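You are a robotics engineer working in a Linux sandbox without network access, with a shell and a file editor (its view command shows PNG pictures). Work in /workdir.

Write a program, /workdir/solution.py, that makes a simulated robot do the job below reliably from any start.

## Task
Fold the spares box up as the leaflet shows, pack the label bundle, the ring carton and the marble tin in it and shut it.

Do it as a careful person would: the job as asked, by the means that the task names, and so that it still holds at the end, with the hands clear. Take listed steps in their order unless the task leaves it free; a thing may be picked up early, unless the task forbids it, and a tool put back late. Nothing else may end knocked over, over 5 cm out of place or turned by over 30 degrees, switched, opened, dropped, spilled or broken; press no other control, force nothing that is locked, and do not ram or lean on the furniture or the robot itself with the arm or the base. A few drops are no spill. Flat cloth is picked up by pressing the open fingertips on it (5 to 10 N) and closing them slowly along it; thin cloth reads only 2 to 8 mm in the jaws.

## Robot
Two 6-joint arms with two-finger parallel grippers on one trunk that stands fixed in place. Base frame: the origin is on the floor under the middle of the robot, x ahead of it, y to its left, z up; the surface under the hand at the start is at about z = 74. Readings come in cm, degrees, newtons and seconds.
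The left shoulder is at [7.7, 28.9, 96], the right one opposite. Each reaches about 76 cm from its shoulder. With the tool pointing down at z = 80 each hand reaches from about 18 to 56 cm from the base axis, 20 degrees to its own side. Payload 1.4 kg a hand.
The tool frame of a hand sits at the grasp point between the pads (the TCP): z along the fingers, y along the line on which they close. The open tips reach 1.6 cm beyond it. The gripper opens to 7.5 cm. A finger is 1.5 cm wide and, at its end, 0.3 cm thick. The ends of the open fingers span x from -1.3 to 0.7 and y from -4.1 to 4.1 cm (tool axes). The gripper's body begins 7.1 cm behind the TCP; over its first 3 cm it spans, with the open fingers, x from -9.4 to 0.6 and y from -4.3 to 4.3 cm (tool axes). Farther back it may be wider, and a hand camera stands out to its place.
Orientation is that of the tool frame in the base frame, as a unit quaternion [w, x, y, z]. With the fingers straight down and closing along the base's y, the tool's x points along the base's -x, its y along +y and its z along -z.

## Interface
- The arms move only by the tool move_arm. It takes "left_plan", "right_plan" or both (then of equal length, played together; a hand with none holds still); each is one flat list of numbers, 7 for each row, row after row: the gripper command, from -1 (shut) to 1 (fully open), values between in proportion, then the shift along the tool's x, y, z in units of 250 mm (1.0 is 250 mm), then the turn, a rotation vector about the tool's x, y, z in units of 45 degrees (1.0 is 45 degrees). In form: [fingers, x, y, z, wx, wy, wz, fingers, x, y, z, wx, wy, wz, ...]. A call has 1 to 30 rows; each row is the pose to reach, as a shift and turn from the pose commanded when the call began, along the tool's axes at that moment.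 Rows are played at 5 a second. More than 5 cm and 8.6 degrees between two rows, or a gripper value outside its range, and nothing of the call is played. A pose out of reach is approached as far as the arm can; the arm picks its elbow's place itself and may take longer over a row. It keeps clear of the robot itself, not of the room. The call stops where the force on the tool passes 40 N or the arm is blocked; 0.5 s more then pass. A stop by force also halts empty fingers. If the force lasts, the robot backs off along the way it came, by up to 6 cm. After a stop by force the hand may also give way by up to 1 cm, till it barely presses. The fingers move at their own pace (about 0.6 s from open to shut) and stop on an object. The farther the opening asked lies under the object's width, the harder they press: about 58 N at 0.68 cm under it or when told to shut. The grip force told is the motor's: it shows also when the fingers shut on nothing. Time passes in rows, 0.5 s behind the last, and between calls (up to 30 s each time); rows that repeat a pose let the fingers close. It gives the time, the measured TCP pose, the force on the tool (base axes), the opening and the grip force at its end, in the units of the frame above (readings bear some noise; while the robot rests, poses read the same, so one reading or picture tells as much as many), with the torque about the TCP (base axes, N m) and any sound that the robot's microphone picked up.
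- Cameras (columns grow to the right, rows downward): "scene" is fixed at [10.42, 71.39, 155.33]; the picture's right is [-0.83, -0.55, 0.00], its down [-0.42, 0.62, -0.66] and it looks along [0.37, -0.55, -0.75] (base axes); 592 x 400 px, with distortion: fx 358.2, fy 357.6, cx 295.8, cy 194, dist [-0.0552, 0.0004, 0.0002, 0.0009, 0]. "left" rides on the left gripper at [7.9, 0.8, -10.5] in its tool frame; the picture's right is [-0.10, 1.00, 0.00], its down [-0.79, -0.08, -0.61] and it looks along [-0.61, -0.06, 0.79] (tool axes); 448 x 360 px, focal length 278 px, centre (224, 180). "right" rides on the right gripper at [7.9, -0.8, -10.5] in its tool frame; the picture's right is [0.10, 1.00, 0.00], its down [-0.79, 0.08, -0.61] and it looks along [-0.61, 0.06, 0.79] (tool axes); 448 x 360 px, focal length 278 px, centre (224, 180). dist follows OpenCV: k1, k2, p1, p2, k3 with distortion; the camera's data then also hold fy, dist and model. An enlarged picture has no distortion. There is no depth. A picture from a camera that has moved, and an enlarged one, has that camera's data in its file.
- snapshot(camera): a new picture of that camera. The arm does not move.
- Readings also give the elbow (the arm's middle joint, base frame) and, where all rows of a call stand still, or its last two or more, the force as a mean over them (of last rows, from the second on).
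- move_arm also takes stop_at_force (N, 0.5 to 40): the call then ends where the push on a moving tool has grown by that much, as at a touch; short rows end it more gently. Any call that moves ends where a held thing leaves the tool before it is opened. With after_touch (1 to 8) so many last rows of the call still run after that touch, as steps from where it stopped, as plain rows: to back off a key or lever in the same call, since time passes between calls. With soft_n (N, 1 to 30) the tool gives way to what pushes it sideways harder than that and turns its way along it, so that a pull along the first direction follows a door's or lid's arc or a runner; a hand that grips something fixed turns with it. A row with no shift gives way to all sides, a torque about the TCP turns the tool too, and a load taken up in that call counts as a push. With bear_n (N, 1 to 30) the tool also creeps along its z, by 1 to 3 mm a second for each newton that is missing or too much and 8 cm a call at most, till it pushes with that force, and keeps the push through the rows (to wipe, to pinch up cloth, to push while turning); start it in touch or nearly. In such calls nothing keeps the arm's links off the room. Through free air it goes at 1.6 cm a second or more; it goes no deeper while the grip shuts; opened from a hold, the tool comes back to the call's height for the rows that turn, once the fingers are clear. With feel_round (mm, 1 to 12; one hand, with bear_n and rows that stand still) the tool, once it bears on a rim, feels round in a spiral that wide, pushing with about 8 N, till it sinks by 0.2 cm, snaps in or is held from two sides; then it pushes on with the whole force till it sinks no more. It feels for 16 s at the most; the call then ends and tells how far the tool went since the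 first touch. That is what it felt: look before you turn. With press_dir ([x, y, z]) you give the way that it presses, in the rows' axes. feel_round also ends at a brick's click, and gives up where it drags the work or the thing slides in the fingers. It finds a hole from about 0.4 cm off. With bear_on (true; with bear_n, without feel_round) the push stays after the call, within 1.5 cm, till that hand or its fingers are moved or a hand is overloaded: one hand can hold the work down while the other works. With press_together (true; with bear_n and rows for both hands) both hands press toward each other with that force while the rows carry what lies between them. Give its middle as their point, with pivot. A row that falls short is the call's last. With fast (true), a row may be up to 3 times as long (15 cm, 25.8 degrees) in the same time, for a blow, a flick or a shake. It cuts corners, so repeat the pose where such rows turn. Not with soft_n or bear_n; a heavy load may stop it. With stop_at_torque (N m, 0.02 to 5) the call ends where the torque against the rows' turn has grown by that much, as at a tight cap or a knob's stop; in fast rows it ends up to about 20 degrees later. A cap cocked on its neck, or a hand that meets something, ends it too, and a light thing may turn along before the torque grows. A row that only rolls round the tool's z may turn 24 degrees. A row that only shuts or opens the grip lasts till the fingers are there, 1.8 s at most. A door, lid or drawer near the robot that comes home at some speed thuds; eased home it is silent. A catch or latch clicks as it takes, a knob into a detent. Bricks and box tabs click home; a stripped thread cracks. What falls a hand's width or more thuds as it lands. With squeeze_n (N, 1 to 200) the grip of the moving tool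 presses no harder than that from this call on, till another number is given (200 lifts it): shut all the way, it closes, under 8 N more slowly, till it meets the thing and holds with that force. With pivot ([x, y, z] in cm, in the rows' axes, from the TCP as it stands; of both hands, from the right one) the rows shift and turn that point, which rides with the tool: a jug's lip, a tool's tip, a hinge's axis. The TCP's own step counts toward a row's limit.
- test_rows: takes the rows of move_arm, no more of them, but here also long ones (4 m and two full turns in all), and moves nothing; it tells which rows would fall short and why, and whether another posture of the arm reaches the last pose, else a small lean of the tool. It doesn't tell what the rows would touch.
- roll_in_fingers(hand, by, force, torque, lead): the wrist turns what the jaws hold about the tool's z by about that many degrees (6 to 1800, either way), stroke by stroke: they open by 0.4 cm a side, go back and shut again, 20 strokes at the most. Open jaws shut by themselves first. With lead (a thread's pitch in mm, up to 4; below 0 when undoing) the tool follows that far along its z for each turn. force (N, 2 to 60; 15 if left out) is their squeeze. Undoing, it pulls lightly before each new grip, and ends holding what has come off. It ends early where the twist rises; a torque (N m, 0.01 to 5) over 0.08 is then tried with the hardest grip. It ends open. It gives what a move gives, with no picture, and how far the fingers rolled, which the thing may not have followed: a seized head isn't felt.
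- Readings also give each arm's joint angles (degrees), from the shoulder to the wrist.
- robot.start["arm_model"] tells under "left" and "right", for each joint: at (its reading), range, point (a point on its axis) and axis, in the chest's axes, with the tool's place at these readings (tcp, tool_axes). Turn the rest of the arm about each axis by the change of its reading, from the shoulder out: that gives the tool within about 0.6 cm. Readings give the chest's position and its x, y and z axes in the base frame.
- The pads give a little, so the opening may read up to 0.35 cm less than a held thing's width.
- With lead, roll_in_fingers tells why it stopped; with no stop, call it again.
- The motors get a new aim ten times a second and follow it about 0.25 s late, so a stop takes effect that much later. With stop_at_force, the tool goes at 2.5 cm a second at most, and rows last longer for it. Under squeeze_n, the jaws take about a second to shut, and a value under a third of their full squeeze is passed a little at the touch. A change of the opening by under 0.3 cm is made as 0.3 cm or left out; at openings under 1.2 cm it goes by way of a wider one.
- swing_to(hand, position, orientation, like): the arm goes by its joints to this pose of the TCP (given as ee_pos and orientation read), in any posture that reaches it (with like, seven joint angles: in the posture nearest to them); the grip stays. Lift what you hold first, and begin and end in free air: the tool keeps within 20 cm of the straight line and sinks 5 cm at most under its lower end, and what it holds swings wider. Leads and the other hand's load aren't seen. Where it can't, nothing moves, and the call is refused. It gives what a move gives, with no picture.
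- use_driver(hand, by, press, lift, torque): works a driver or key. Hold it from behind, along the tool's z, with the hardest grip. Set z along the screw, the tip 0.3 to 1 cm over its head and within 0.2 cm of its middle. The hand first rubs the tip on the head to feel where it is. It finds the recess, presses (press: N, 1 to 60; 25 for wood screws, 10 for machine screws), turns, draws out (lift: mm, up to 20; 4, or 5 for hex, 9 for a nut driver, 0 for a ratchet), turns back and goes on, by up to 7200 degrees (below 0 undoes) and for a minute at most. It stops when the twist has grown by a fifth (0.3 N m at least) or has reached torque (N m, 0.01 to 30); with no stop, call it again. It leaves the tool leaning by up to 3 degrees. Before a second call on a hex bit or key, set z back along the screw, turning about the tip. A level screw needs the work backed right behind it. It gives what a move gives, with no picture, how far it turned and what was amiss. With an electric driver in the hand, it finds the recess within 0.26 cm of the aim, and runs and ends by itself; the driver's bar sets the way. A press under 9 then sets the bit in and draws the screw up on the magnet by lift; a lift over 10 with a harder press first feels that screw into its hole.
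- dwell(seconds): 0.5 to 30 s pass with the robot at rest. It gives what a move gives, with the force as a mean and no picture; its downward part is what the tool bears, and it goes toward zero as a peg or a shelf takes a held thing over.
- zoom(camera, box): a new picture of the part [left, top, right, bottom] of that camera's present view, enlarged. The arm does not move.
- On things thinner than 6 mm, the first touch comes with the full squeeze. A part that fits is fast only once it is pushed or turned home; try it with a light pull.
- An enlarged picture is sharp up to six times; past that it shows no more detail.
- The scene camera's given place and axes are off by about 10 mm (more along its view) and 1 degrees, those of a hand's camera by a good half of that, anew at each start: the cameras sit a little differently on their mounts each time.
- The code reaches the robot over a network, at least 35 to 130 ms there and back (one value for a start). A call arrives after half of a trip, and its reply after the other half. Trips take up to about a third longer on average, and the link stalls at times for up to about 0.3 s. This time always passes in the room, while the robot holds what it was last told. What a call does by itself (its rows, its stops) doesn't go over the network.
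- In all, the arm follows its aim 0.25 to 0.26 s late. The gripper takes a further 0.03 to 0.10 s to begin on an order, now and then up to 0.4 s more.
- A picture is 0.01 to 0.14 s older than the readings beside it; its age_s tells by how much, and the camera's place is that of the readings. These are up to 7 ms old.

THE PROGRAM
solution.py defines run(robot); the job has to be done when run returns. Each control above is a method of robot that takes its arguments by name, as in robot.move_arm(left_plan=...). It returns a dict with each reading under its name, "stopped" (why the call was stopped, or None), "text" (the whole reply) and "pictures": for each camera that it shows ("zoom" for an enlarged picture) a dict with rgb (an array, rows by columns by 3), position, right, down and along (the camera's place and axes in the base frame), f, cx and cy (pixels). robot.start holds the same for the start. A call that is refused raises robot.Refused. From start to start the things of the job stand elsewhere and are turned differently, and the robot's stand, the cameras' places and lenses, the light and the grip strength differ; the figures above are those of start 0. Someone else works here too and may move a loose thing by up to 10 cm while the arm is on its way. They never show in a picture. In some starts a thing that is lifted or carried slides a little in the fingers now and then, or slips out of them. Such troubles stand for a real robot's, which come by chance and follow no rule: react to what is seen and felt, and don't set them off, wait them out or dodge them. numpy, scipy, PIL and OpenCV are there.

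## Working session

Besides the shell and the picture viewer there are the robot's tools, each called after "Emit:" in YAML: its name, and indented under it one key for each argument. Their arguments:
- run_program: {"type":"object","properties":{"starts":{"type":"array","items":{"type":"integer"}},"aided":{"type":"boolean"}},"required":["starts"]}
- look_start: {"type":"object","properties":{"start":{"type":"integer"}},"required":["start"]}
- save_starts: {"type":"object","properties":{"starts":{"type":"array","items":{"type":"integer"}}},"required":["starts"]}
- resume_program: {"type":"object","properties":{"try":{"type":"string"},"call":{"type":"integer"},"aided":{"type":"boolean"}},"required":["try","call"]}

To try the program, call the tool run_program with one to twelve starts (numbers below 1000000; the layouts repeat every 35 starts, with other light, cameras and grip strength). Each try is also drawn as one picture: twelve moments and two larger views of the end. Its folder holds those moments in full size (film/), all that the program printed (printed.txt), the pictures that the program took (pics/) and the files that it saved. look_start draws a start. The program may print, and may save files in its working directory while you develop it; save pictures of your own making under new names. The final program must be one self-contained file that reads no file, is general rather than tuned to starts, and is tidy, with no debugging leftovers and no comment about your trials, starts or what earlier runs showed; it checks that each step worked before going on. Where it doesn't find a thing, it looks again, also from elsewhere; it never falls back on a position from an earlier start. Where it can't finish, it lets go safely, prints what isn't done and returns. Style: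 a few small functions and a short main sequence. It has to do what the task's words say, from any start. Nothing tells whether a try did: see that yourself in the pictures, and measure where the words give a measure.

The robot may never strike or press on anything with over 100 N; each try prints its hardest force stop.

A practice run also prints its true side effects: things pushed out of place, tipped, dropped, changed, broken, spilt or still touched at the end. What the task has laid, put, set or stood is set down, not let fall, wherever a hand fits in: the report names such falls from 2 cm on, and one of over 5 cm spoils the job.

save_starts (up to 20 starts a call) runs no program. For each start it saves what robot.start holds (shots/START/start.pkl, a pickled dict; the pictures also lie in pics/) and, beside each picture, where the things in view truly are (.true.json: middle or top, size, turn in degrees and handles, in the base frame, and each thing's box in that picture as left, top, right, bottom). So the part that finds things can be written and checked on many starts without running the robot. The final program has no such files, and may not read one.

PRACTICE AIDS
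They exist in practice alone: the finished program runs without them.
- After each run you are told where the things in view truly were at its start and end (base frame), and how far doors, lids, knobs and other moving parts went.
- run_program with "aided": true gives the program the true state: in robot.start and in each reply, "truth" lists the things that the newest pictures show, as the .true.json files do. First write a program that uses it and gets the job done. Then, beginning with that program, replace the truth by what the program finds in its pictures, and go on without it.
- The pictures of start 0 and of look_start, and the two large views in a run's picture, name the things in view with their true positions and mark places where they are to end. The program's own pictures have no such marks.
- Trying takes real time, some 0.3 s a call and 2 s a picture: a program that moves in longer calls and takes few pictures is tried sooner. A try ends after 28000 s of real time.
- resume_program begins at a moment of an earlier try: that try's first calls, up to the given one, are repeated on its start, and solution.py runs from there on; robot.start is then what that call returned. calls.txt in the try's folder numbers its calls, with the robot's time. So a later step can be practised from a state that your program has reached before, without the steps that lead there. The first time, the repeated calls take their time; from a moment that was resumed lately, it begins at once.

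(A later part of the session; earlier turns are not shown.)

```bash
cd /workdir && cat parts/7_pack.py parts/4_cal.py
```

```text
# ---------------------------------------------------------------- the three things

Thing = namedtuple("Thing", "name length width height tints spot")
THINGS = (Thing("label bundle", 9.2, 3.7, 1.8, [(-4.4, 6.8, -2.4), (2, 0, -2)], (0, 4.2, 180)),
          Thing("ring carton", 7.0, 4.6, 2.1, [(2.2, -3.4, 1.2), (2, -2, 0)], (-4.1, -1.7, 180)),
          Thing("marble tin", 5.5, 5.5, 2.1, [(-3, 0, 3)], (4.0, -1.9, 270)))
LOOKOUTS = ((28, -13, 96, 180, 14, 180), (44, -11, 94, 185, 6, 5), (38, -22, 94, 180, 0, 0), (38, -2, 90, 215, 20, 50),
            (30, -8, 92, 260, 10, 170), (52, -10, 90, 190, 20, 10))
CELL = 0.2
PLAN = np.dstack(np.meshgrid(np.arange(10, 86, CELL), np.arange(-40, 26, CELL), TABLE + 1))
ROSE = np.array([heading(angle) for angle in range(0, 360, 15)])
GRIP_LEAN = 20


def outline(thing, margin=0.0):
    """Points round a thing's foot, in its own frame."""
    half = np.array([thing.length, thing.width, 0]) / 2 + (margin, margin, 0)
    return ROSE * half if thing.length == thing.width else ROSE / abs(ROSE).max(1, keepdims=True) * half


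def from_above(picture, image):
    """An image that goes with a hand's picture, as a plan of the table."""
    return sample(np.float32(image), pixels(picture, picture["camera"].inv(PLAN)))


def find_thing(picture, thing, tolerance):
    """The frame on the table of the patch in the picture that has the thing's colour and outline; None if there is none."""
    light = np.log(blurred(picture["rgb"], 0.7) + 8)
    tinted = from_above(picture, np.all(light @ np.transpose(thing.tints) > 1, -1) * picture["clear"]) > 0.5
    count, patches = cv2.connectedComponents(np.uint8(blurred(tinted, 5) > 0.12))
    eye, body, found = picture["camera"].t, np.r_[outline(thing), outline(thing) + thing.height * UP], [(tolerance, None)]

    def extent(place):
        rays = on_table(*place)(body) - eye
        return ((eye + rays * (TABLE + 1 - eye[2]) / rays[:, 2:]) @ ROSE.T).max(0)

    for patch in range(1, count):
        cells = PLAN[(patches == patch) & tinted]
        if 0.3 < len(cells) * CELL ** 2 / (thing.length * thing.width) < 2.5:
            seen = np.percentile(cells @ ROSE.T, 99.8, axis=0) + CELL
            for yaw in (20, 65, 110, 155):
                fit = least_squares(lambda place: extent(place) - seen, (*cells.mean(0)[:2], yaw), x_scale=(1, 1, 15))
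                found.append((np.sqrt(np.mean(fit.fun ** 2)), on_table(*fit.x)))
    return min(found, key=lambda item: item[0])[1]


def look_for(bench, thing):
    """Find a thing with the right hand's camera, from one lookout after another; gives its place and the picture."""
    for view in LOOKOUTS:
        bench.move(bench.right, way(np.array(view[:3]), pointing(*view[3:]), step=3.5), squeeze_n=200)
        picture = bench.look(bench.right)
        place = find_thing(picture, thing, 0.7)
        if place:
            return place, picture
    raise Stuck(f"the {thing.name} wasn't found")


def look_closely(bench, thing, place, R):
    """Hang the open hand over a thing and give its exact place."""
    bench.move(bench.right, way(place.t + 3 * UP - 8 * R[:, 2], R, step=3))
    seen = find_thing(bench.look(bench.right), thing, 0.55)
    if seen is None or np.linalg.norm(seen.t - place.t) > 4:
        raise Stuck(f"the {thing.name} isn't where it was seen")
    return seen


def grip_for(arm, thing, place, least=7):
    """The handiest orientation in which the arm can take a thing at this place; None if there is none."""
    def ease(R):
        tool = Frame(t=-arm.flaws[12:15]) @ way(place.t, R).tool
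        return min(leeway(arm.side, tool), 16) - 100 * (clear_of_chest(tool).t[0] - tool.t[0]) - 2 * R[1, 0]

    rolls = np.arange(180, 300, 15) if thing.length == thing.width else place.yaw + np.array([0, 180])
    best = max((pointing(roll, GRIP_LEAN, roll + 180) for roll in rolls), key=ease)
    return best if ease(best) + 2 * best[1, 0] > least else None


def room_on_table(picture, thing, place):
    """A plan of how far each spot is from anything seen on the table, apart from this thing."""
    light, seen = from_above(picture, np.log(blurred(picture["rgb"], 1.5) + 8)), from_above(picture, picture["clear"]) > 0.9
    odd = light - np.median(light[seen & (abs(PLAN[..., 1] + 14) < 8)], axis=0)
    taken = seen & (abs(odd @ np.transpose([(6, -6, 0), (0, 6, -6), (0, 1.3, 0)])).max(-1) > 1)
    taken &= np.any(abs(place.inv(PLAN)[..., :2]) > (thing.length / 2 + 2, thing.width / 2 + 2), -1)
    return cv2.distanceTransform(np.uint8(blurred(taken, 2) < 0.6), cv2.DIST_L2, 3) * CELL


def lies_well(bench, thing, place, needed, margin=0.0):
    """Whether the thing is off the spots that the box needs, and can be gripped."""
    return not needed(place(outline(thing, margin))) and grip_for(bench.right, thing, place, 9 + 7 * margin) is not None


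def free_place(bench, thing, place, picture, needed):
    """The nearest place on the bare table where the thing lies well."""
    room, corners = room_on_table(picture, thing, place), place(outline(thing))
    shifts = np.array([(x, y, 0) for x in range(-20, 15) for y in range(-18, 15)])
    shifts = shifts[np.all((place.t + shifts)[:, :2] > (min(place.t[0], 33) - 0.1, min(place.t[1], -17) - 0.1), 1)]
    shifts = shifts[np.linalg.norm(shifts, axis=1) > 2.9]
    there, halfway = (sample(room, (corners + share * shifts[:, None] - PLAN[0, 0]) / CELL).min(1) for share in (1, 0.5))
    costs = np.linalg.norm(shifts, axis=1) - 5 * np.minimum(there, 2.5) - 8 * np.minimum(halfway, 1)
    targets = (Frame(t=shift) @ place for shift in shifts[np.argsort(costs)])
    return next((target for target in targets if lies_well(bench, thing, target, needed, 0.8)), place)


def drag(bench, thing, place, target):
    """Draw a thing over the table under the shut fingers."""
    def posture(arm, point):
        return reaching(arm, point, 275, margin=12)

    place = look_closely(bench, thing, place, posture(bench.right, place.t + 2 * UP))
    spot = place.R.T @ heading(bearing(place.t - SHOULDER["right"])) * 0.9 + thing.height * UP
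    slide(bench, {bench.right: spot}, place, Frame(place.R, target.t), posture, 5)


def make_room(bench, thing, needed):
    """Draw a thing to where it lies well, unless it does already; gives its place."""
    for attempt in range(4):
        place, picture = look_for(bench, thing)
        if lies_well(bench, thing, place, needed):
            return place
        drag(bench, thing, place, free_place(bench, thing, place, picture, needed))
    raise Stuck(f"the {thing.name} couldn't be drawn clear")


def pick(bench, thing, place):
    """Grip a thing gently; gives the hand's orientation."""
    arm = bench.right
    place = look_closely(bench, thing, place, grip_for(arm, thing, place))
    R, width = grip_for(arm, thing, place), min(thing.width + 2.6, OPEN)
    if R is None:
        raise Stuck(f"the {thing.name} is out of reach")
    bench.move(arm, way(place.t + 3.5 * UP, R, width), *[way(place.t, R, width, push=-2 * UP, step=0.9)] * 2)
    if arm.tip()[2] > TABLE + 1.1:
        raise Stuck(f"a finger came down on the {thing.name}")
    bench.move(arm, way(place.t, R, width))
    bench.grip(arm, 10)
    if abs(arm.width - thing.width) > 0.8:
        raise Stuck(f"the {thing.name} isn't in the fingers")


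def put(bench, thing):
    """Carry the gripped thing over the wall, set it down on the box's floor and let it go."""
    arm, (x, y, roll) = bench.right, thing.spot
    spot, R = bench.box(x, y, CARD), bench.box.R @ pointing(roll, GRIP_LEAN, roll + 180)
    bench.move(arm, Way(Frame(t=7.6 * UP) @ arm.goal.tool, 0, step=1.6), way(spot + 7.2 * UP, R, 0, step=2))
    bench.move(arm, way(spot + 1.5 * UP, R, 0, step=1.2), *[way(spot, R, 0, push=-2 * UP, step=0.5)] * 3)
    width = arm.width + 1.3
    bench.move(arm, *[way(spot, R, width)] * 4, way(spot + 3 * UP, R, width, step=1), way(spot + 9 * UP, R, width), squeeze_n=200)


def place_in_box(bench, thing):
    """Look into the box; gives the thing's place there (box frame), or None if it isn't inside."""
    bench.move(bench.right, way(bench.box(-3, -2, 11), bench.box.R @ pointing(195), step=3))
    place = find_thing(bench.look(bench.right), thing, 0.7)
    inside = place and np.all(abs(bench.box.inv(place(outline(thing)))[:, :2] - (0, 0.6)) < (9.2, 7.0))
    return bench.box.inv @ place if inside else None


def pack(bench, thing):
    def needed(points):
        return within(bench.box.inv(points), 2.5)[0].any() and not within(bench.box.inv(points))[0].all()

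    park(bench, bench.left)
    pick(bench, thing, make_room(bench, thing, needed))
    put(bench, thing)


# ---------------------------------------------------------------- finding the blank and gauging the arms

FINGERTIPS = np.array([[0.55, -3.97, 1.4], [0.55, 3.97, 1.4]])
PARKED = {"left": (31, 39, 91), "right": (31, -34, 91)}
GAUGE_VIEWS = {
    "left": [(50, 22, 81, 165, 30, -100), (33, 32, 81, 140, 35, 110), (31, 35, 84, 100, 25, -40), (31, 7, 84, 85, 30, -70),
             (32, -2, 84, 125, 25, 40), (30, 15, 81, 200, 35, -140), (35, 18, 81, 245, 25, 60), (44, 35, 87, 270, 15, 110)],
    "right": [(49, -16, 88, 245, 25, 100), (42, 1, 82, 295, 25, 130), (30, -5, 80, 320, 35, 110), (29, -8, 83, 275, 25, 70),
              (36, -13, 83, 225, 25, 60), (34, 2, 82, 240, 30, 0), (40, 14, 80, 220, 30, 100), (31, 9, 85, 155, 10, 40)],
}


def park(bench, *arms):
    """Take the hands up and then back to their own sides."""
    routes = {}
    for arm in arms:
        tool, place = arm.goal.tool, np.array(PARKED[arm.side])
        routes[arm] = [way(np.r_[tool(0, 0, TIP)[:2], max(tool.t[2], 86)], tool.R, arm.goal.width),
                       way(place, pointing(bearing(place - SHOULDER[arm.side]) + 180), step=3)]
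    bench.move_both(routes)


def sight(bench, arm, picture, sweep):
    """Where the picture of the flat blank puts the arm's camera in the box frame, and how firmly; None if unclear."""
    rough, frames = aim_camera(picture, bench.box.inv @ arm.camera, sweep), folded({})
    x, information, matched = fit_edges(picture, lambda x: (nudged(rough, x), frames), [2] * 3 + [4] * 3, (14, 8, 5, 3, 3))
    if len(matched) < 60:
        return None
    doubt = np.linalg.inv(information + 1e-3 * np.eye(6)) + np.diag([0.08] * 3 + [0.15] * 3) ** 2
    return arm.joints, nudged(rough, x), np.linalg.cholesky(np.linalg.inv(doubt)).T


def solve_flaws(bench, arm, sights, pictures, box_spread):
    """Fit the arm's flaws and the box's place to these sights; gives the number of sights that agree."""
    tips = fingertip_pixels(pictures) if len(pictures) > 5 else None
    spread = np.r_[FLAW_SPREAD, box_spread * np.array([1, 1, 2])]

    def box_at(x):
        return on_table(*(bench.box.t[:2] + x[16:18]), bench.box.yaw + x[18])

    def misses(x):
        mount, parts = nudged(arm.mount, x[6:12]), []
        for joints, seen, weight in sights:
            camera = box_at(x).inv @ true_tool(arm.side, joints, x) @ mount
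            parts.append(weight @ np.r_[camera.t - seen.t, turned(camera.R @ seen.R.T)])
        if tips is not None:
            parts.append(1.5 * (pixels(pictures[0], mount.inv(FINGERTIPS)) - tips).ravel())
        return np.concatenate(parts + [x / spread])

    x = np.r_[arm.flaws, 0, 0, 0]
    for loss in ("soft_l1", "cauchy"):
        x = least_squares(misses, x, loss=loss, f_scale=1.5, x_scale=spread, ftol=1e-3).x
    agreeing = np.sum(np.abs(misses(x)[:6 * len(sights)]).reshape(-1, 6).max(1) < 8)
    arm.flaws, bench.box = x[:16], box_at(x)
    arm.goal = arm.goal._replace(tool=arm.tool)
    return agreeing


def gauge(bench, arm, box_spread):
    """Look at the flat blank from many sides to learn where the hand truly is; tells whether enough views agree."""
    sights, pictures, agreeing = [], [], 0
    for view in GAUGE_VIEWS[arm.side]:
        bench.move(arm, way(np.array(view[:3]), pointing(*view[3:])))
        pictures.append(bench.look(arm))
        seen = sight(bench, arm, pictures[-1], 10 if len(sights) < 3 else 5)
        if seen:
            sights.append(seen)
            agreeing = solve_flaws(bench, arm, sights, pictures, box_spread)
    park(bench, arm)
    return agreeing >= 5


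def reaching(arm, point, roll=None, toward=None, least=0, margin=22):
    """An orientation with the least lean at which the arm reaches the point in comfort."""
    outward = bearing(point - SHOULDER[arm.side])
    for lean in range(least, 50, 3):
        R = pointing(outward + 180 if roll is None else roll, lean, outward if toward is None else toward)
        if joints_for(arm.side, Frame(t=-arm.flaws[12:15]) @ way(point, R).tool)[2] > LOWEST[2] + margin:
            break
    return R


def view_blank(bench, arm, box_spread=2.5):
    """Look down on the flat blank; tells whether it lies about where expected."""
    point = bench.box(-3, 9, 17) if arm.side == "left" else bench.box(-3, -15, 15)
    point[0] = max(point[0], 31)
    bench.move(arm, way(point, reaching(arm, point, margin=35), step=3))
    picture = bench.look(arm)
    seen = sight(bench, arm, picture, 10)
    return seen is not None and solve_flaws(bench, arm, [seen], [picture], box_spread) == 1


def find_blank(bench):
    pictures = bench.robot.start["pictures"]
    for attempt in range(3):
        guesses = [search_blank(picture, stated_camera(picture)) for picture in pictures.values()]
        for bench.box, score in sorted(guesses, key=lambda guess: -guess[1]):
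            if score > 0.3 and abs(bench.box.yaw) < 70 and view_blank(bench, bench.left):
                return
        bench.move(bench.left, way(np.array([34 + 5 * attempt, 26 - 12 * attempt, 96]), pointing(180)))
        pictures = {camera: bench.picture(camera) for camera in ("scene", "left")}
    raise Stuck("the box's blank wasn't found")


def slide(bench, spots, start, target, posture=reaching, press=7):
    """Slide something from one frame to another under the shut fingers, which press on spots of it (its own frame)."""
    places = [start.toward(target, share) for share in np.linspace(0, 1, 6)]

    def at(arm, place, height, push=(0, 0, 0), step=1.0):
        return way(place(spots[arm]) + height * UP, posture(arm, place(spots[arm]) + 4 * UP), 0, 0, push, step)

    bench.move_both({arm: [at(arm, start, 7, step=3), at(arm, start, 2, step=2), at(arm, start, 0, -4 * UP, 0.7)] for arm in spots})
    routes = {}
    for arm, spot in spots.items():
        level, shift = arm.tip()[2] - start(spot)[2], target(spot) - start(spot)
        push = press * (0.6 * shift / max(np.linalg.norm(shift), 1.0) - UP)
        routes[arm] = [at(arm, start, level, -press * UP)] + [at(arm, place, level, push) for place in places + places[-1:] * 2]
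    bench.move_both(routes, in_step=True)
    bench.move_both({arm: [Way(arm.tool, 0, -2 * UP, 1), Way(Frame(t=8 * UP) @ arm.tool, 0, np.zeros(3), 2)] for arm in spots})


def lay_out(bench, target):
    """Bring the flat blank to where both hands can work on it."""
    for attempt in range(4):
        if np.linalg.norm((bench.box.t - target.t) * (1, 0.5, 0)) < 0.8 and abs(bench.box.yaw - target.yaw) < 2.5:
            return
        slide(bench, {arm: (np.clip(1.2 * (32 - bench.box(0, y, 0)[0]), 0, 7.5), y, 0)
                      for arm, y in ((bench.left, 18), (bench.right, -16.3))}, bench.box, target)
        bench.box = target
        park(bench, bench.right)
        if not view_blank(bench, bench.left):
            raise Stuck("the blank was lost from sight")
```

```bash
cd /workdir && cat parts/4z_survey.py parts/1_geo.py dev.py full.py res.sh
```

```text
# ---------------------------------------------------------------- measuring the half-folded box

class View:
    """A hand's picture as maps of how clear its edges are and which way they run, blurred more and less."""

    def __init__(self, picture):
        rgb = blurred(picture["rgb"], 0.9)
        paper = (rgb[..., 2] > 0.86 * rgb[..., 1]) & (rgb[..., 1] > 1.3 * np.median(rgb[..., 1]))
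        usable = picture["clear"] * (1 - 0.7 * cv2.dilate(np.float32(paper), np.ones((9, 9))))
        down, across = np.gradient(np.log(rgb + 12), axis=(0, 1))
        doubled = ((across + 1j * down) ** 2).mean(-1)
        doubled /= abs(doubled) + 0.03 ** 2
        layers = np.float32(np.dstack([doubled.real, doubled.imag]))
        self.picture, self.camera = picture, picture["camera"]
        self.maps = {blur: np.dstack([gain * (blurred(layers * usable[..., None], blur) - blurred(layers * usable[..., None], blur + 5)), usable])
                     for blur, gain in ((FINE, 1.6), (COARSE, 4.0))}

    def expected_edges(self, box, angles, frames, blur):
        """Short pieces (from, to; box frame) of the edges that this view should show, weighted so that no line counts twice."""
        camera, bends = box.inv @ self.camera, np.array([angles.get(name, 0) for name in PANELS])
        ends = np.array([place_points(frames, EDGE_PANEL, EDGE_POINT + k * np.cross(UP, EDGE_NORMAL)) for k in (0, 0.5)])
        weights = np.where(EDGE_BEYOND < 0, 1, np.interp(bends[EDGE_PANEL], (15, 45), (0, 1)))
        at, ahead = np.complex64(pixels(self.picture, camera.inv(ends)) @ (1, 1j))
        shown = (weights > 0) & (abs(at - (224 + 135j)) < 270) & (card_depth(frames, camera.t, ends[0], -0.1) > 0.993)
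        at, run, weights = at[shown], (ahead - at)[shown] + 1e-6, np.float32(weights[shown])
        apart = (at[:, None] - at) / run
        crowd = np.maximum(1 - abs(apart.real), 0) * np.maximum(1 - abs(apart.imag * run) / (2 * blur + 3.5), 0) @ weights
        return ends[0, shown], ends[1, shown], weights / np.maximum(crowd, 1)

    def support(self, edges, R, t, blur):
        """How many pixels of these edges the picture shows, for each place (R, t) of the box."""
        R, t = self.camera.R.T @ R, self.camera.inv(t)
        at, ahead = (pixels(self.picture, part @ R.swapaxes(-1, -2) + t[:, None]) for part in edges[:2])
        run, seen = (ahead - at) @ (1, 1j) + 1e-6, sample(self.maps[blur], at)
        return (-(seen[..., :2] @ (1, 1j) * run.conj() / run).real - 0.13 * seen[..., 2]) * abs(run) @ edges[2]


FINE, COARSE = 1.2, 4
RANGES = {"side": (-6, 97), "ear": (-45, 110), "wing": (-6, 112)}
HINGE_PAIRS = (("front", "top"), ("top", "inner"), ("back", "lid"))


def possible(angles):
    return all(np.clip(angle, *RANGES.get(name[0], (-6, 99))) == angle for name, angle in angles.items())


class Fit:
    """A guess at the box's place and hinge angles, to be improved against views of it."""

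    def __init__(self, pictures, box, angles):
        self.views, self.box, self.angles, self.first = [View(picture) for picture in pictures], box, angles, angles

    def score(self, angles, blur, places=None):
        frames, places = folded(angles), places or (self.box.R[None], self.box.t[None])
        doubt = 0.8 * sum(min(abs(angle - self.first.get(name, 0)), 25) for name, angle in angles.items())
        return sum(view.support(view.expected_edges(self.box, angles, frames, blur), *places, blur) for view in self.views) - doubt

    def shift(self, reach, twist, count, blur):
        grid = np.stack(np.meshgrid(*[np.linspace(-1, 1, count)] * 2, np.linspace(-1, 1, count // 2 | 1)), -1).reshape(-1, 3)
        R, t = turn(np.outer(twist * grid[:, 2], UP)) @ self.box.R, self.box.t + grid * (reach, reach, 0)
        parts = np.array_split(np.arange(len(grid)), len(grid) // 2000 + 1)
        scores = np.concatenate([self.score(self.angles, blur, (R[part], t[part])) for part in parts])
        best = np.argmax(scores - 40 * (blur == COARSE) * np.linalg.norm(grid, axis=1))
        self.box = Frame(R[best], t[best])

    def aim(self):
        """Let each camera turn a little, as its place is known only roughly."""
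        swings = np.array([(i, j, 0) for i in range(-4, 5) for j in range(-4, 5)]) * 0.3
        for view in self.views:
            edges, stated = view.expected_edges(self.box, self.angles, folded(self.angles), FINE), view.picture["camera"]
            view.camera, turns = stated, stated.R @ turn(swings) @ stated.R.T
            scores = view.support(edges, turns @ self.box.R, turns @ (self.box.t - stated.t) + stated.t, FINE)
            view.camera = Frame(turns[np.argmax(scores - 20 * (swings ** 2).sum(1))].T @ stated.R, stated.t)

    def bend(self, blur, names, changes):
        """Try these changes of one hinge's angle, or pairs of changes of two."""
        guesses = [{**self.angles, **{name: self.angles.get(name, 0) + part for name, part in zip(names, np.ravel(change))}}
                   for change in changes]
        self.angles = max(filter(possible, guesses), key=lambda guess: self.score(guess, blur)[0], default=self.angles)

    def improve(self, worked, loose, reach):
        self.shift(reach, min(2.5 * reach, 20), int(3.4 * reach) | 1, COARSE)
        self.shift(0.6, 2, 7, FINE)
        pairs = [pair for pair in HINGE_PAIRS if pair[0] in worked and pair[1] in worked]
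        for pair in pairs:
            self.bend(COARSE, pair, np.mgrid[-98:99:7, -99:100:11].reshape(2, -1).T)
        for name in worked:
            self.bend(COARSE, [name], np.arange(-120, 121, 4))
        for changes, blur in ((np.arange(-15, 16, 3), COARSE), (np.arange(-4, 5), FINE)):
            for name in loose:
                self.bend(blur, [name], changes)
            for pair in pairs:
                self.bend(blur, pair, np.outer(changes, (2, -2)))
            self.shift(0.45, 1, 7, FINE)
            self.aim()
        self.merit = self.score(self.angles, FINE)[0]
        return self


def measure_box(bench, pictures, expected):
    """Update the box's place and hinge angles; the hinges in expected have been worked on and may stand anyhow."""
    loose = [name for name in PANELS if name in expected or (abs(bench.angles.get(name, 0)) > 3 and name not in bench.locked)]
    fits = []
    for reach in (4, 12):
        for guess in (expected, {})[:1 + bool(expected)]:
            fits.append(Fit(pictures, bench.box, {**bench.angles, **guess}).improve(expected, loose, reach))
            fits[-1].merit += 15 * (guess is expected)
        best = max(fits, key=lambda fit: fit.merit)
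        if best.merit > 450:
            break
    if best.merit < 250:
        raise Stuck("the box isn't made out in the pictures")
    bench.box, bench.angles = best.box, best.angles
    return best


def look_down(bench, arm, y):
    """The waypoint from which a hand's camera looks down on the box, from beyond its own end."""
    point, s = bench.box(0, y, 17), 1 if arm.side == "left" else -1
    return way(point, reaching(arm, point, bench.box.yaw + 180 - 80 * s, bearing(bench.box(6, y - 10 * s, 0) - point) if s > 0 else None, 16), 0, step=3)


def survey(bench, expected={}):
    """Look at the box with both hands' cameras, and update its place and hinge angles."""
    views = {bench.left: 33 if bench.box.t[1] < 9 else 18, bench.right: -14}
    bench.move_both({arm: arm.unwound([look_down(bench, arm, y)]) for arm, y in views.items()})
    measure_box(bench, [bench.look(arm) for arm in views], expected)


"""Fold the spares box as its leaflet shows, pack the three things in it and shut it.

Lengths are in cm, angles in degrees, forces in N. The box frame has its origin under the middle
of the box's floor, x across the box and y toward the lid.
"""
from collections import namedtuple
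from functools import partial

import cv2
import numpy as np
from scipy.optimize import least_squares
from scipy.spatial.transform import Rotation

TABLE = 74.0
UP = np.array([0.0, 0.0, 1.0])


class Stuck(Exception):
    """A step of the job could not be done."""


# ---------------------------------------------------------------- frames

def turn(vector):
    """The rotation matrix of a rotation vector."""
    return Rotation.from_rotvec(np.radians(vector)).as_matrix()


def turned(matrix):
    """The rotation vector of a rotation matrix."""
    return np.degrees(Rotation.from_matrix(matrix).as_rotvec())


def heading(angle):
    return np.array([np.cos(np.radians(angle)), np.sin(np.radians(angle)), 0.0])


def bearing(vector):
    return np.degrees(np.arctan2(vector[1], vector[0]))


def wrap(angle):
    return (angle + 180) % 360 - 180


class Frame:
    """A rigid motion; call it to map points."""

    def __init__(self, R=np.eye(3), t=(0, 0, 0)):
        self.R, self.t = np.asarray(R, float), np.asarray(t, float)

    def __call__(self, *point):
        return np.asarray(point[0] if len(point) == 1 else point, float) @ self.R.T + self.t

    def __matmul__(self, other):
        return Frame(self.R @ other.R, self(other.t))

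    @property
    def inv(self):
        return Frame(self.R.T, -self.R.T @ self.t)

    @property
    def yaw(self):
        return bearing(self.R[:, 0])

    def toward(self, other, share):
        return Frame(self.R @ turn(share * turned(self.R.T @ other.R)), self.t + share * (other.t - self.t))


def on_table(x, y, yaw):
    return Frame(turn(yaw * UP), (x, y, TABLE))


def pointing(roll, lean=0.0, toward=0.0):
    """Fingers down with the tool's x along the bearing roll, their tips then swung toward a bearing."""
    return turn(lean * heading(toward - 90)) @ turn(roll * UP) @ np.diag([1.0, -1.0, -1.0])


# ---------------------------------------------------------------- the arms' geometry

SHOULDER = {"left": np.array([6.0, 30.0, 96.0]), "right": np.array([6.0, -30.0, 96.0])}
UPPER_ARM, FOREARM, WRIST, CRANK = 26.4, 25.22, 7.39, 13.76
HAND = np.array([4.43, 0.0, 16.63])
LOWEST = np.array([-140, -88, 22, -88, -88, -118])
HIGHEST = np.array([140, 118, 175, 88, 88, 118])
HAND_CORNERS = np.array([(x, s * y, z) for s in (-1, 1) for x, y, z in (
    (0.6, 4, 1.6), (0.6, 6.2, -4), (-9.2, 6.2, -4), (-9.2, 6.2, -7), (0.6, 6.2, -7), (9.5, 2, -10.5))])
CHEST = (16.6, 88)


def joints_for(side, tool):
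    """The joint angles that give a tool frame; a place out of reach gives a straight arm."""
    wrist = tool(-HAND) - SHOULDER[side]
    swing = bearing(wrist)
    out, along = heading(swing), tool.R[:, 2]
    pitch = np.arctan2(along @ out, along[2]) % (2 * np.pi)
    r, z = wrist @ out - 2.0 - WRIST * np.sin(pitch), wrist[2] - WRIST * np.cos(pitch)
    elbow = np.arccos(np.clip((r * r + z * z - UPPER_ARM ** 2 - FOREARM ** 2) / (2 * UPPER_ARM * FOREARM), -1, 1))
    lift = np.arctan2(r, z) - np.arctan2(FOREARM * np.sin(elbow), UPPER_ARM + FOREARM * np.cos(elbow))
    normal = out * np.cos(pitch) - UP * np.sin(pitch)
    roll = np.arctan2(np.cross(normal, tool.R[:, 0]) @ along, normal @ tool.R[:, 0])
    tilt = np.arcsin(np.clip(along @ heading(swing + 90), -1, 1))
    return np.degrees([0, lift, elbow, pitch - lift - elbow, tilt, roll]) + [swing, 0, CRANK, -CRANK, 0, 0]


def chain(side, joints):
    """The tool frame at these joint angles, each joint's axis and a point on it."""
    out, across = heading(joints[0]), heading(joints[0] + 90)
    pitch, (tilt, roll) = sum(joints[1:4]), np.radians(joints[4:])

    def way(angle):
        return out * np.sin(np.radians(angle)) + UP * np.cos(np.radians(angle))

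    links = [SHOULDER[side], 2.0 * out, UPPER_ARM * way(joints[1]), FOREARM * way(joints[1] + joints[2] - CRANK),
             WRIST * way(pitch), np.zeros(3)]
    points, normal = np.cumsum(links, axis=0), way(pitch + 90)
    z = way(pitch) * np.cos(tilt) + across * np.sin(tilt)
    x = normal * np.cos(roll) + np.cross(z, normal) * np.sin(roll)
    R = np.column_stack([x, np.cross(z, x), z])
    return Frame(R, points[-1] + R @ HAND), np.array([UP, across, across, across, -normal, z]), points


def leeway(side, tool):
    """How far the joints stay from their limits at this tool frame."""
    joints = joints_for(side, tool)
    return min(np.min(joints - LOWEST), np.min(HIGHEST - joints))


def clear_of_chest(tool):
    """The tool frame, moved forward as far as the robot needs to keep the hand off its chest."""
    corners = tool(HAND_CORNERS)
    return Frame(t=(np.max(CHEST[0] - corners[corners[:, 2] < CHEST[1], 0], initial=0), 0, 0)) @ tool


import sys,pickle,numpy as np,cv2,traceback,time
import core; from core import *
np.set_printoptions(precision=2,suppress=True,linewidth=200)
_log=open('log.txt','w')
def log(*a): print(*a,file=_log,flush=True)
def fm(v): return ','.join('%.1f'%x for x in v)
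class D: truth={}; verbose=True; last=None; n0=0
def short(n): return ''.join(w[0] for w in n.split())+('d' if n=='lid' else '')
def tru(r):
    T={t['name'].replace('spares box ',''):t for t in r.get('truth',[])}
    if T: D.now=T; D.truth.update(T)
def angs():
    x=D.now.get('spares box'); s=f"[{fm(x['centre'][:2])} {x['yaw']:g}{' T%g'%x['tilt'] if x['tilt'] else ''}] " if x else ''
    ch=[]
    for n,t in D.now.items():
        if 'now' in t and abs(t['now']-D.shown.get(n,0))>0.9: ch.append(short(n)+'=%.0f'%t['now']); D.shown[n]=t['now']
    if s==D.shown.get(0): s=''
    elif s: D.shown[0]=s
    return s+' '.join(ch)
D.shown={}; D.now={}
_take=Bench.take; _mb=Bench.move_both; _pic=Bench.picture; _wait=Bench.wait
def ideal(a):
    j=joints_for(a.side,a.goal.tool); return j-bent(j,a.flaws)
def take(b,r):
    tru(r); D.last=r; _take(b,r)
    for l in r['text'].split('\n'):
        if any(w in l.lower() for w in ('click','thud','sound','crack','heard')): log('SOUND',l[:150])
    if MOCK:
        for a in (b.left,b.right): a.joints=ideal(a)
    return r
def caller():
    f=sys._getframe(2)
    while f.f_code.co_name in ('move','work'): f=f.f_back
    return f.f_code.co_name[:9]
def mb(b,routes,**k):
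    try: told=_mb(b,routes,**k)
    except Stuck as e: log('STUCK',str(e)[:200],[l[-110:] for l in D.last['text'].split('\n') if 'short' in l]); why(b,routes); raise
    if D.verbose and b.box is not None and caller() not in ('survey','park'):
        log(D.n0+b.robot._n,caller(),*[f"{a.side[0]} {fm(b.box.inv(a.tip()))} e{fm(b.box.R.T@(a.tip()-a.goal.tool(0,0,TIP)))} F{','.join('%.0f'%v for v in b.box.R.T@a.force)} w{a.width:.1f}" for a in routes],angs())
    return told
D.rows={}; _plan=Arm.plan
def plan(a,rows): D.rows[a.side]=rows; return _plan(a,rows)
Arm.plan=plan
def why(b,routes):
    import re,coll; m=re.search(r'\(row (\d+): the arm would meet',D.last['text'])
    if not m: return
    P={a.side:(D.rows[a.side][int(m.group(1))-1] if a in routes else D.rows[a.side][-1])[0] for a in (b.left,b.right)}
    log('model gap',coll.dist(*[coll.parts(h,P[h].t,P[h].R,7.5) for h in P]),*[h[0]+' '+fm(P[h].t)+' j'+fm(joints_for(h,P[h])) for h in P])
def pic(b,c):
    r=b.robot.snapshot(camera=c); tru(r); p=r['pictures'][c]
    D.pics.append(dict(cam=c,pic=p,camera=getattr(b,c).camera if c!='scene' else None,box=b.box,angles=dict(b.angles),truth=dict(D.now),n=D.n0+b.robot._n,hands={a.side:(a.tool,a.width) for a in (b.left,b.right)}))
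    x=angs()
    if x and D.verbose: log('  pic',x)
    return p
def wait(b,s):
    r=_wait(b,s)
    if D.verbose: log('wait',angs())
    return r
D.pics=[]
Bench.take=take; Bench.move_both=mb; Bench.picture=pic; Bench.wait=wait
def see(b,tag='',c=(0,0,3),r=20):
    p=D.scene; Y=stated_camera(p).inv(b.box(*c)); u,v=pixels(p,Y); w=p['f']*r/Y[2]
    x=b.robot.zoom(camera='scene',box=[int(max(0,u-w)),int(max(0,v-w*.67)),int(min(592,u+w)),int(min(400,v+w*.67))]); tru(x)
    if not MOCK: D.pics.append(dict(cam='zoom',pic=x['pictures']['zoom'],box=b.box,angles=dict(b.angles),truth=dict(D.truth),n=D.n0+b.robot._n,hands={a.side:(a.tool,a.width) for a in (b.left,b.right)}))
    log('see',tag,angs())
def state(tag=''): log(tag,{short(n):round(t['now']) for n,t in D.truth.items() if abs(t.get('now',0))>.9})
def save(b,tag):
    r=b.robot; b.robot=None; n=D.n0+r._n; pickle.dump((b,D.scene,n,D.truth),open(f'ck_{tag}.pkl','wb')); b.robot=r; log('CK',tag,n)
def load(robot,path,call=None):
    b,D.scene,n,D.truth=pickle.load(open('/workdir/'+path,'rb')); b.robot=robot; b.stopped=None; b.clicks=getattr(b,"clicks",0); b.locked=getattr(b,"locked",()); D.n0=(call or n)-robot._n; b.take(robot.start); return b
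def fresh(robot):
    D.scene=robot.start['pictures']['scene']; tru(robot.start); D.n0=-robot._n; return Bench(robot)
def truebox(b):
    t=D.truth['spares box']; return on_table(*t['centre'][:2],t['yaw'])
def guard(f):
    def run(robot):
        try: f(robot)
        except Exception: log(*[f'{f.name}:{f.lineno}' for f in traceback.extract_tb(sys.exc_info()[2])][1:],repr(sys.exc_info()[1])[:200])
        pickle.dump(D.pics,open('pics.pkl','wb'))
    return run
def mockup(b):
    import os
    b.box=on_table(float(os.environ.get('XC',37.5)),float(os.environ.get('YC',15)),0); park(b,b.left,b.right)
    if not os.environ.get('FF'): core.STIFFNESS[:]=1e9
MOCK=sys.argv[0].endswith('mock.py')

NAMES={'front wall':'front','wall top':'top','inner wall':'inner','back wall':'back','lid':'lid'}
def tname(n):
    w=n.split(); sg=-1 if 'left' in w else 1
    if 'side' in w: return ('side',sg)
    if 'ear' in w: return ('ear',sg,-1 if 'front' in w else 1)
    if 'wing' in w: return ('wing',sg)
    if 'flap' in w: return 'flap'
    return NAMES.get(n)
def tangles(T=None): return {tname(n):t['now'] for n,t in (T or D.truth).items() if 'now' in t and tname(n)}
def cheat(b,tag=''):
    if MOCK: return
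    see(b,tag)
    if not hasattr(b,'off'): b.off=b.box@truebox(b).inv; log('off',fm(b.box.t-truebox(b).t),b.box.yaw-truebox(b).yaw)
    b.box=b.off@truebox(b); b.angles=tangles()

def measure_cheat(b,pics):
    if MOCK: return
    for p in D.pics[-len(pics):]: p['survey']=True
    v=D.verbose; D.verbose=False; x=b.robot.zoom(camera='scene',box=[0,0,592,400]) if False else None
    if not hasattr(b,'off'): b.off=b.box@truebox(b).inv; log('off',fm(b.box.t-truebox(b).t),b.box.yaw-truebox(b).yaw)
    b.box=b.off@truebox(b); b.angles=tangles(); D.now=dict(D.truth); D.verbose=v
    for p,q in zip(D.pics[-len(pics):],pics): p['true']=(b.box,dict(b.angles)); p['pic']=q
    D.shown=dict(D.seen); log(D.n0+b.robot._n,'survey',angs()); D.seen=dict(D.shown)
D.seen={}

def auto(robot,pattern):
    import glob
    def gap(p):
        b=pickle.load(open(p,'rb'))[0]
        return sum(np.abs(a.joints-joints_for(a.side,pose_in(robot.start,a.side))).sum() for a in (b.left,b.right))
    ps=sorted(glob.glob('/workdir/runs/'+pattern)); p=min(ps,key=gap); log('loaded',p[14:],'%.2f'%gap(p))
    b=load(robot,p[9:]); D.now=dict(D.truth); angs(); D.seen=dict(D.shown); return b

_ft=core.find_thing
def ft(p,t,tol):
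    f=_ft(p,t,tol); x=D.now.get(t.name)
    log('  find',t.name[:5],fm([*f.t[:2],f.yaw]) if f else None,'true',fm([*x['centre'],x['yaw'],x['tilt']]) if x else None); return f
core.find_thing=ft
_fp=core.free_place
def fp(*a):
    f=_fp(*a); log('  target',fm(f.t[:2])); return f
core.free_place=fp

_measure=core.measure_box
def nm(k): return k if isinstance(k,str) else k[0][0]+''.join('-+'[v>0] for v in k[1:])
def measure_log(b,pics,expected):
    if MOCK: return
    prior=(b.box,dict(b.angles)); f=_measure(b,pics,expected)
    for p,q in zip(D.pics[-len(pics):],pics): p['pic']=q; p['fit']=(b.box,dict(b.angles)); p['expected']=expected; p['locked']=b.locked
    if 'spares box' not in D.truth:
        log(D.n0+b.robot._n,'survey m%.0f'%f.merit,fm([*b.box.t[:2],b.box.yaw]),*['%s=%.0f'%(nm(k),v) for k,v in b.angles.items() if k in expected or abs(v-prior[1].get(k,0))>6]); return f
    if not hasattr(b,'off'): b.off=b.box@truebox(b).inv; log('off',fm(b.box.t-truebox(b).t),b.box.yaw-truebox(b).yaw)
    tb=b.off@truebox(b); ta=tangles(); t=D.truth['spares box']
    for p in D.pics[-len(pics):]: p['true']=(tb,ta)
    e=np.r_[tb.inv(b.box.t)[:2],b.box.yaw-tb.yaw]
    log(D.n0+b.robot._n,'survey m%.0f'%f.merit,fm([*b.box.t[:2],b.box.yaw]),*(['ERR',fm(e)] if max(abs(e)/(.6,.6,1.8))>1 else []),*(['T%g'%t['tilt']] if t['tilt'] else []),
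        *['%s=%.0f(%+.0f)'%(nm(k),v,b.angles.get(k,0)-v) for k,v in ta.items() if (k in expected and not(k[0]=='ear' and v<0)) or abs(b.angles.get(k,0)-v)>8 or abs(v-D.prev.get(k,0))>15]); D.prev=ta
    return f
D.prev={}
core.measure_box=measure_log
_tried=core.tried
def tried_log(b,step,*a):
    ok=_tried(b,step,*a)
    if not ok: log('NOTE broken off')
    return ok
core.tried=tried_log
def steps(b,first='set_up',last='shut_box'):
    names=[f.__name__ for f in STEPS.values()]
    for n in names[names.index(first):names.index(last)+1]:
        D.verbose=n!='set_up'; getattr(core,n)(b); save(b,n)
import sys; sys.path.insert(0,'/workdir')
from dev import *
@guard
def run(robot):
    b=fresh(robot); steps(b); park(b,b.left,b.right); state()
# res.sh PATTERN FIRST [LAST]
cat > /workdir/solution.py <<X
import sys; sys.path.insert(0,'/workdir')
from dev import *
@guard
def run(robot):
    b=auto(robot,'$1'); steps(b,'$2','${3:-shut_box}'); park(b,b.left,b.right); state()
X
```

```bash
cd /workdir && ls runs | grep ^126 && grep -n "CK\|survey\|STUCK\|NOTE" runs/126_start14/log.txt | cut -c1-170 | tail -25; awk '/CK fold_sides/{f=1} f' runs/126_start14/log.txt | cut -c1-170 | sed -n 1,95p
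```

```text
126_start1
126_start10
126_start11
126_start12
126_start13
126_start14
126_start15
126_start3
126_start5
126_start7
126_start8
126_start9
8:84 survey m843 38.8,14.9,2.4
9:CK set_up 84
14:91 survey m874 38.2,14.8,2.0
32:112 survey m657 38.2,14.2,3.0 s-=84(-0)
50:133 survey m568 38.2,14.4,3.0 s+=83(+1)
51:CK fold_sides 133
59:144 survey m814 38.2,14.6,3.0 e-+=93(-1)
67:155 survey m800 38.2,14.6,3.0 e++=89(+0)
75:165 survey m715 38.3,14.6,3.0 e--=78(-2)
83:175 survey m638 38.5,14.5,4.0 e--=88(+6)
91:185 survey m724 38.5,14.7,4.0 e+-=29(+0)
99:195 survey m656 38.5,14.5,3.0 e+-=31(+2)
107:205 survey m647 38.3,14.7,3.0 e+-=27(+1)
115:215 survey m673 38.3,14.6,4.0 e+-=30(+2)
123:225 survey m714 38.3,14.8,4.0 e+-=33(-1)
CK fold_sides 133
134 come_in r 1.5,-16.4,-0.5 e-0.5,-0.4,-0.8 F-2,-2,11 w5.0 
136 come_in l -5.3,11.2,1.6 e0.1,-0.1,0.1 F-3,1,1 w3.7 lbe=48 ls=88
137 swing_ear l -4.2,7.9,1.6 e0.0,-0.3,0.1 F-3,1,1 w3.4 lbe=99 ls=83
138 swing_ear l -7.7,3.9,1.1 e-0.4,-0.0,-0.1 F-1,-0,1 w3.1 lbe=167 ls=74
wait 
140 swing_ear l -4.3,10.0,7.9 e0.2,-0.0,-0.1 F-0,-0,-2 w3.4 lbe=93
141 let_go l -4.4,14.0,9.4 e-0.3,-0.0,-0.1 F4,0,-1 w3.4 r 1.4,-16.8,9.2 e-0.0,0.4,-0.2 F5,4,0 w5.0 
144 survey m814 38.2,14.6,3.0 e-+=93(-1)
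145 come_in r 1.5,-16.3,-0.5 e-0.5,-0.3,-0.8 F-1,-2,12 w4.9 
147 come_in l 5.2,11.1,1.2 e-0.2,-0.2,-0.2 F4,0,-1 w3.7 rbe=50 rs=84
148 swing_ear l 4.1,8.0,1.5 e-0.1,-0.3,0.0 F3,1,-1 w3.1 rbe=94 rs=83
149 swing_ear l 7.7,4.1,1.3 e0.4,0.0,0.1 F-2,1,-0 w3.1 rbe=160 rs=71
wait 
151 swing_ear l 4.6,10.1,8.0 e-0.0,0.0,0.0 F-0,-0,-2 w3.4 rbe=89
152 let_go l 4.2,13.8,9.1 e-0.6,0.3,-0.3 F3,0,-1 w3.4 r 1.3,-16.9,9.3 e-0.1,0.2,-0.1 F5,4,0 w5.0 
155 survey m800 38.2,14.6,3.0 e++=89(+0)
156 come_in l -2.4,15.1,-0.1 e-0.4,0.1,-0.3 F-0,-0,11 w5.0 
157 come_in r -9.8,-11.8,3.5 e0.5,0.4,0.0 F-4,-3,1 w4.1 lfe=41 ls=92
158 swing_ear r -8.7,-8.9,3.6 e0.2,0.8,0.1 F-3,-5,1 w5.8 lfe=80
159 swing_ear r -9.2,-5.7,3.3 e-0.1,-1.7,-0.2 F-3,-7,2 w2.6 [38.7,15.3 3] lfe=141 ls=89
wait 
161 swing_ear r -9.6,-11.3,7.9 e0.0,0.1,-0.2 F0,1,-1 w5.6 lfe=78 ls=84
162 let_go l -2.4,15.1,9.5 e-0.0,0.1,0.1 F-0,1,-2 w5.0 r -9.1,-16.1,9.0 e-0.1,0.1,-0.4 F2,3,-1 w5.6 
165 survey m715 38.3,14.6,3.0 e--=78(-2)
166 come_in l -2.3,15.0,-0.1 e-0.3,-0.0,-0.3 F-0,0,11 w5.0 
167 come_in r -9.2,-11.1,3.9 e1.1,1.0,0.4 F-3,-3,0 w4.1 
168 swing_ear r -8.7,-8.5,3.7 e0.3,1.3,0.2 F-2,-3,1 w5.9 lfe=89
169 swing_ear r -9.7,-4.7,3.3 e-0.2,-1.0,-0.2 F-3,-5,1 w2.0 [38.9,15.4 3] lfe=157 ls=86
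wait 
171 swing_ear r -9.6,-11.4,7.9 e-0.0,0.0,-0.1 F-0,-0,-1 w5.6 lfe=88 ls=82
172 let_go l -2.5,15.1,9.3 e-0.2,0.1,-0.1 F-0,-0,-2 w5.0 r -9.1,-16.4,9.3 e0.1,-0.1,-0.1 F2,2,0 w5.6 
175 survey m638 38.5,14.5,4.0 e--=88(+6)
176 come_in l -2.4,15.0,-0.1 e-0.4,-0.0,-0.3 F-1,1,12 w5.0 
177 come_in r 9.4,-12.2,3.5 e-0.8,0.0,-0.4 F6,1,-0 w4.1 rfe=36 rs=92
178 swing_ear r 8.4,-8.8,4.1 e-0.5,0.6,0.1 F-6,-5,1 w5.9 rfe=83 rs=86
179 swing_ear r 10.5,-5.6,4.2 e1.3,-1.7,0.5 F-4,-6,2 w2.1 rfe=135 rs=64
wait rfe=142 rs=72
181 swing_ear r 9.3,-10.9,8.3 e-0.2,0.3,-0.3 F1,0,-2 w5.6 rfe=29 rs=66
182 let_go l -2.5,15.1,9.3 e-0.1,0.1,-0.1 F0,-0,-2 w5.0 r 4.6,-16.6,9.4 e-0.1,0.1,-0.1 F4,1,-0 w5.6 
185 survey m724 38.5,14.7,4.0 e+-=29(+0)
186 come_in l -2.5,15.2,-0.0 e-0.5,0.2,-0.3 F1,0,12 w5.0 
187 come_in r 9.0,-11.8,3.2 e-1.2,0.4,-0.6 F4,2,-0 w4.1 rfe=57 rs=77
188 swing_ear r 8.6,-8.5,4.2 e-0.3,0.9,0.2 F-6,-5,-0 w6.0 rfe=90 rs=72
189 swing_ear r 9.8,-4.5,3.8 e0.5,-0.7,0.1 F-5,-5,1 w2.1 rfe=145
wait 
191 swing_ear r 9.3,-10.9,8.4 e-0.2,0.3,-0.1 F-1,0,-2 w5.6 [38.8,15.3 3] rfe=31 rs=66
192 let_go l -2.5,15.3,9.3 e-0.0,0.1,-0.1 F-0,-1,-2 w5.0 r 4.7,-16.7,9.3 e0.1,-0.0,-0.2 F4,2,-1 w5.6 
195 survey m656 38.5,14.5,3.0 e+-=31(+2)
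196 come_in l -2.4,15.2,-0.0 e-0.4,0.2,-0.3 F-1,-0,12 w5.0 
197 come_in r 8.9,-12.0,3.2 e-1.4,0.2,-0.7 F5,2,-0 w4.2 rfe=49 rs=73
198 swing_ear r 8.4,-8.5,4.2 e-0.5,0.9,0.2 F-4,-5,1 w5.9 rfe=86 rs=70
199 swing_ear r 10.5,-5.7,4.3 e1.3,-1.8,0.6 F-5,-7,2 w2.1 rfe=134 rs=63
wait 
201 swing_ear r 9.2,-11.0,8.4 e-0.3,0.3,-0.2 F-1,1,-2 w5.6 rfe=27 rs=66
202 let_go l -2.5,15.2,9.3 e-0.1,0.0,-0.1 F0,0,-2 w5.0 r 5.0,-16.6,9.5 e0.1,-0.0,-0.1 F3,2,0 w5.6 
205 survey m647 38.3,14.7,3.0 e+-=27(+1)
206 come_in l -2.4,15.1,-0.0 e-0.4,0.1,-0.3 F1,1,12 w5.0 
207 come_in r 9.1,-11.7,3.2 e-1.1,0.5,-0.7 F6,3,-1 w4.1 rfe=57 rs=78
208 swing_ear r 8.5,-8.3,4.1 e-0.4,1.1,0.1 F-3,-4,1 w5.9 rfe=91 rs=75
209 swing_ear r 10.7,-5.9,4.2 e1.4,-2.0,0.5 F-4,-8,2 w2.1 rfe=137 rs=64
wait 
211 swing_ear r 9.2,-10.8,8.4 e-0.4,0.5,-0.2 F1,0,-3 w5.6 rfe=30 rs=66
212 let_go l -2.5,15.2,9.2 e-0.1,0.2,-0.2 F-1,1,-1 w5.0 r 5.2,-16.6,9.4 e0.1,0.1,-0.2 F3,3,-0 w5.6 
215 survey m673 38.3,14.6,4.0 e+-=30(+2)
216 come_in l -2.3,15.1,-0.0 e-0.3,0.1,-0.3 F1,1,12 w5.0 
217 come_in r 9.1,-11.8,3.2 e-1.1,0.4,-0.7 F4,2,-0 w4.2 rfe=57 rs=77
218 swing_ear r 8.5,-8.4,4.3 e-0.4,0.9,0.2 F-5,-5,1 w5.9 rfe=90 rs=76
219 swing_ear r 9.7,-4.5,3.7 e0.5,-0.7,-0.0 F-6,-6,1 w2.1 rfe=147 rs=73
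wait 
221 swing_ear r 9.3,-10.8,8.4 e-0.2,0.4,-0.2 F0,0,-2 w5.6 rfe=33 rs=66
222 let_go l -2.4,15.2,9.3 e-0.1,0.1,-0.1 F0,-1,-1 w5.0 r 4.5,-16.5,9.4 e-0.3,0.3,-0.1 F3,2,-1 w5.6 
225 survey m714 38.3,14.8,4.0 e+-=33(-1)
run:5 steps:156 fold_ears:1592 crease:1547 achieve:1536 Stuck("couldn't fold the ear")
```

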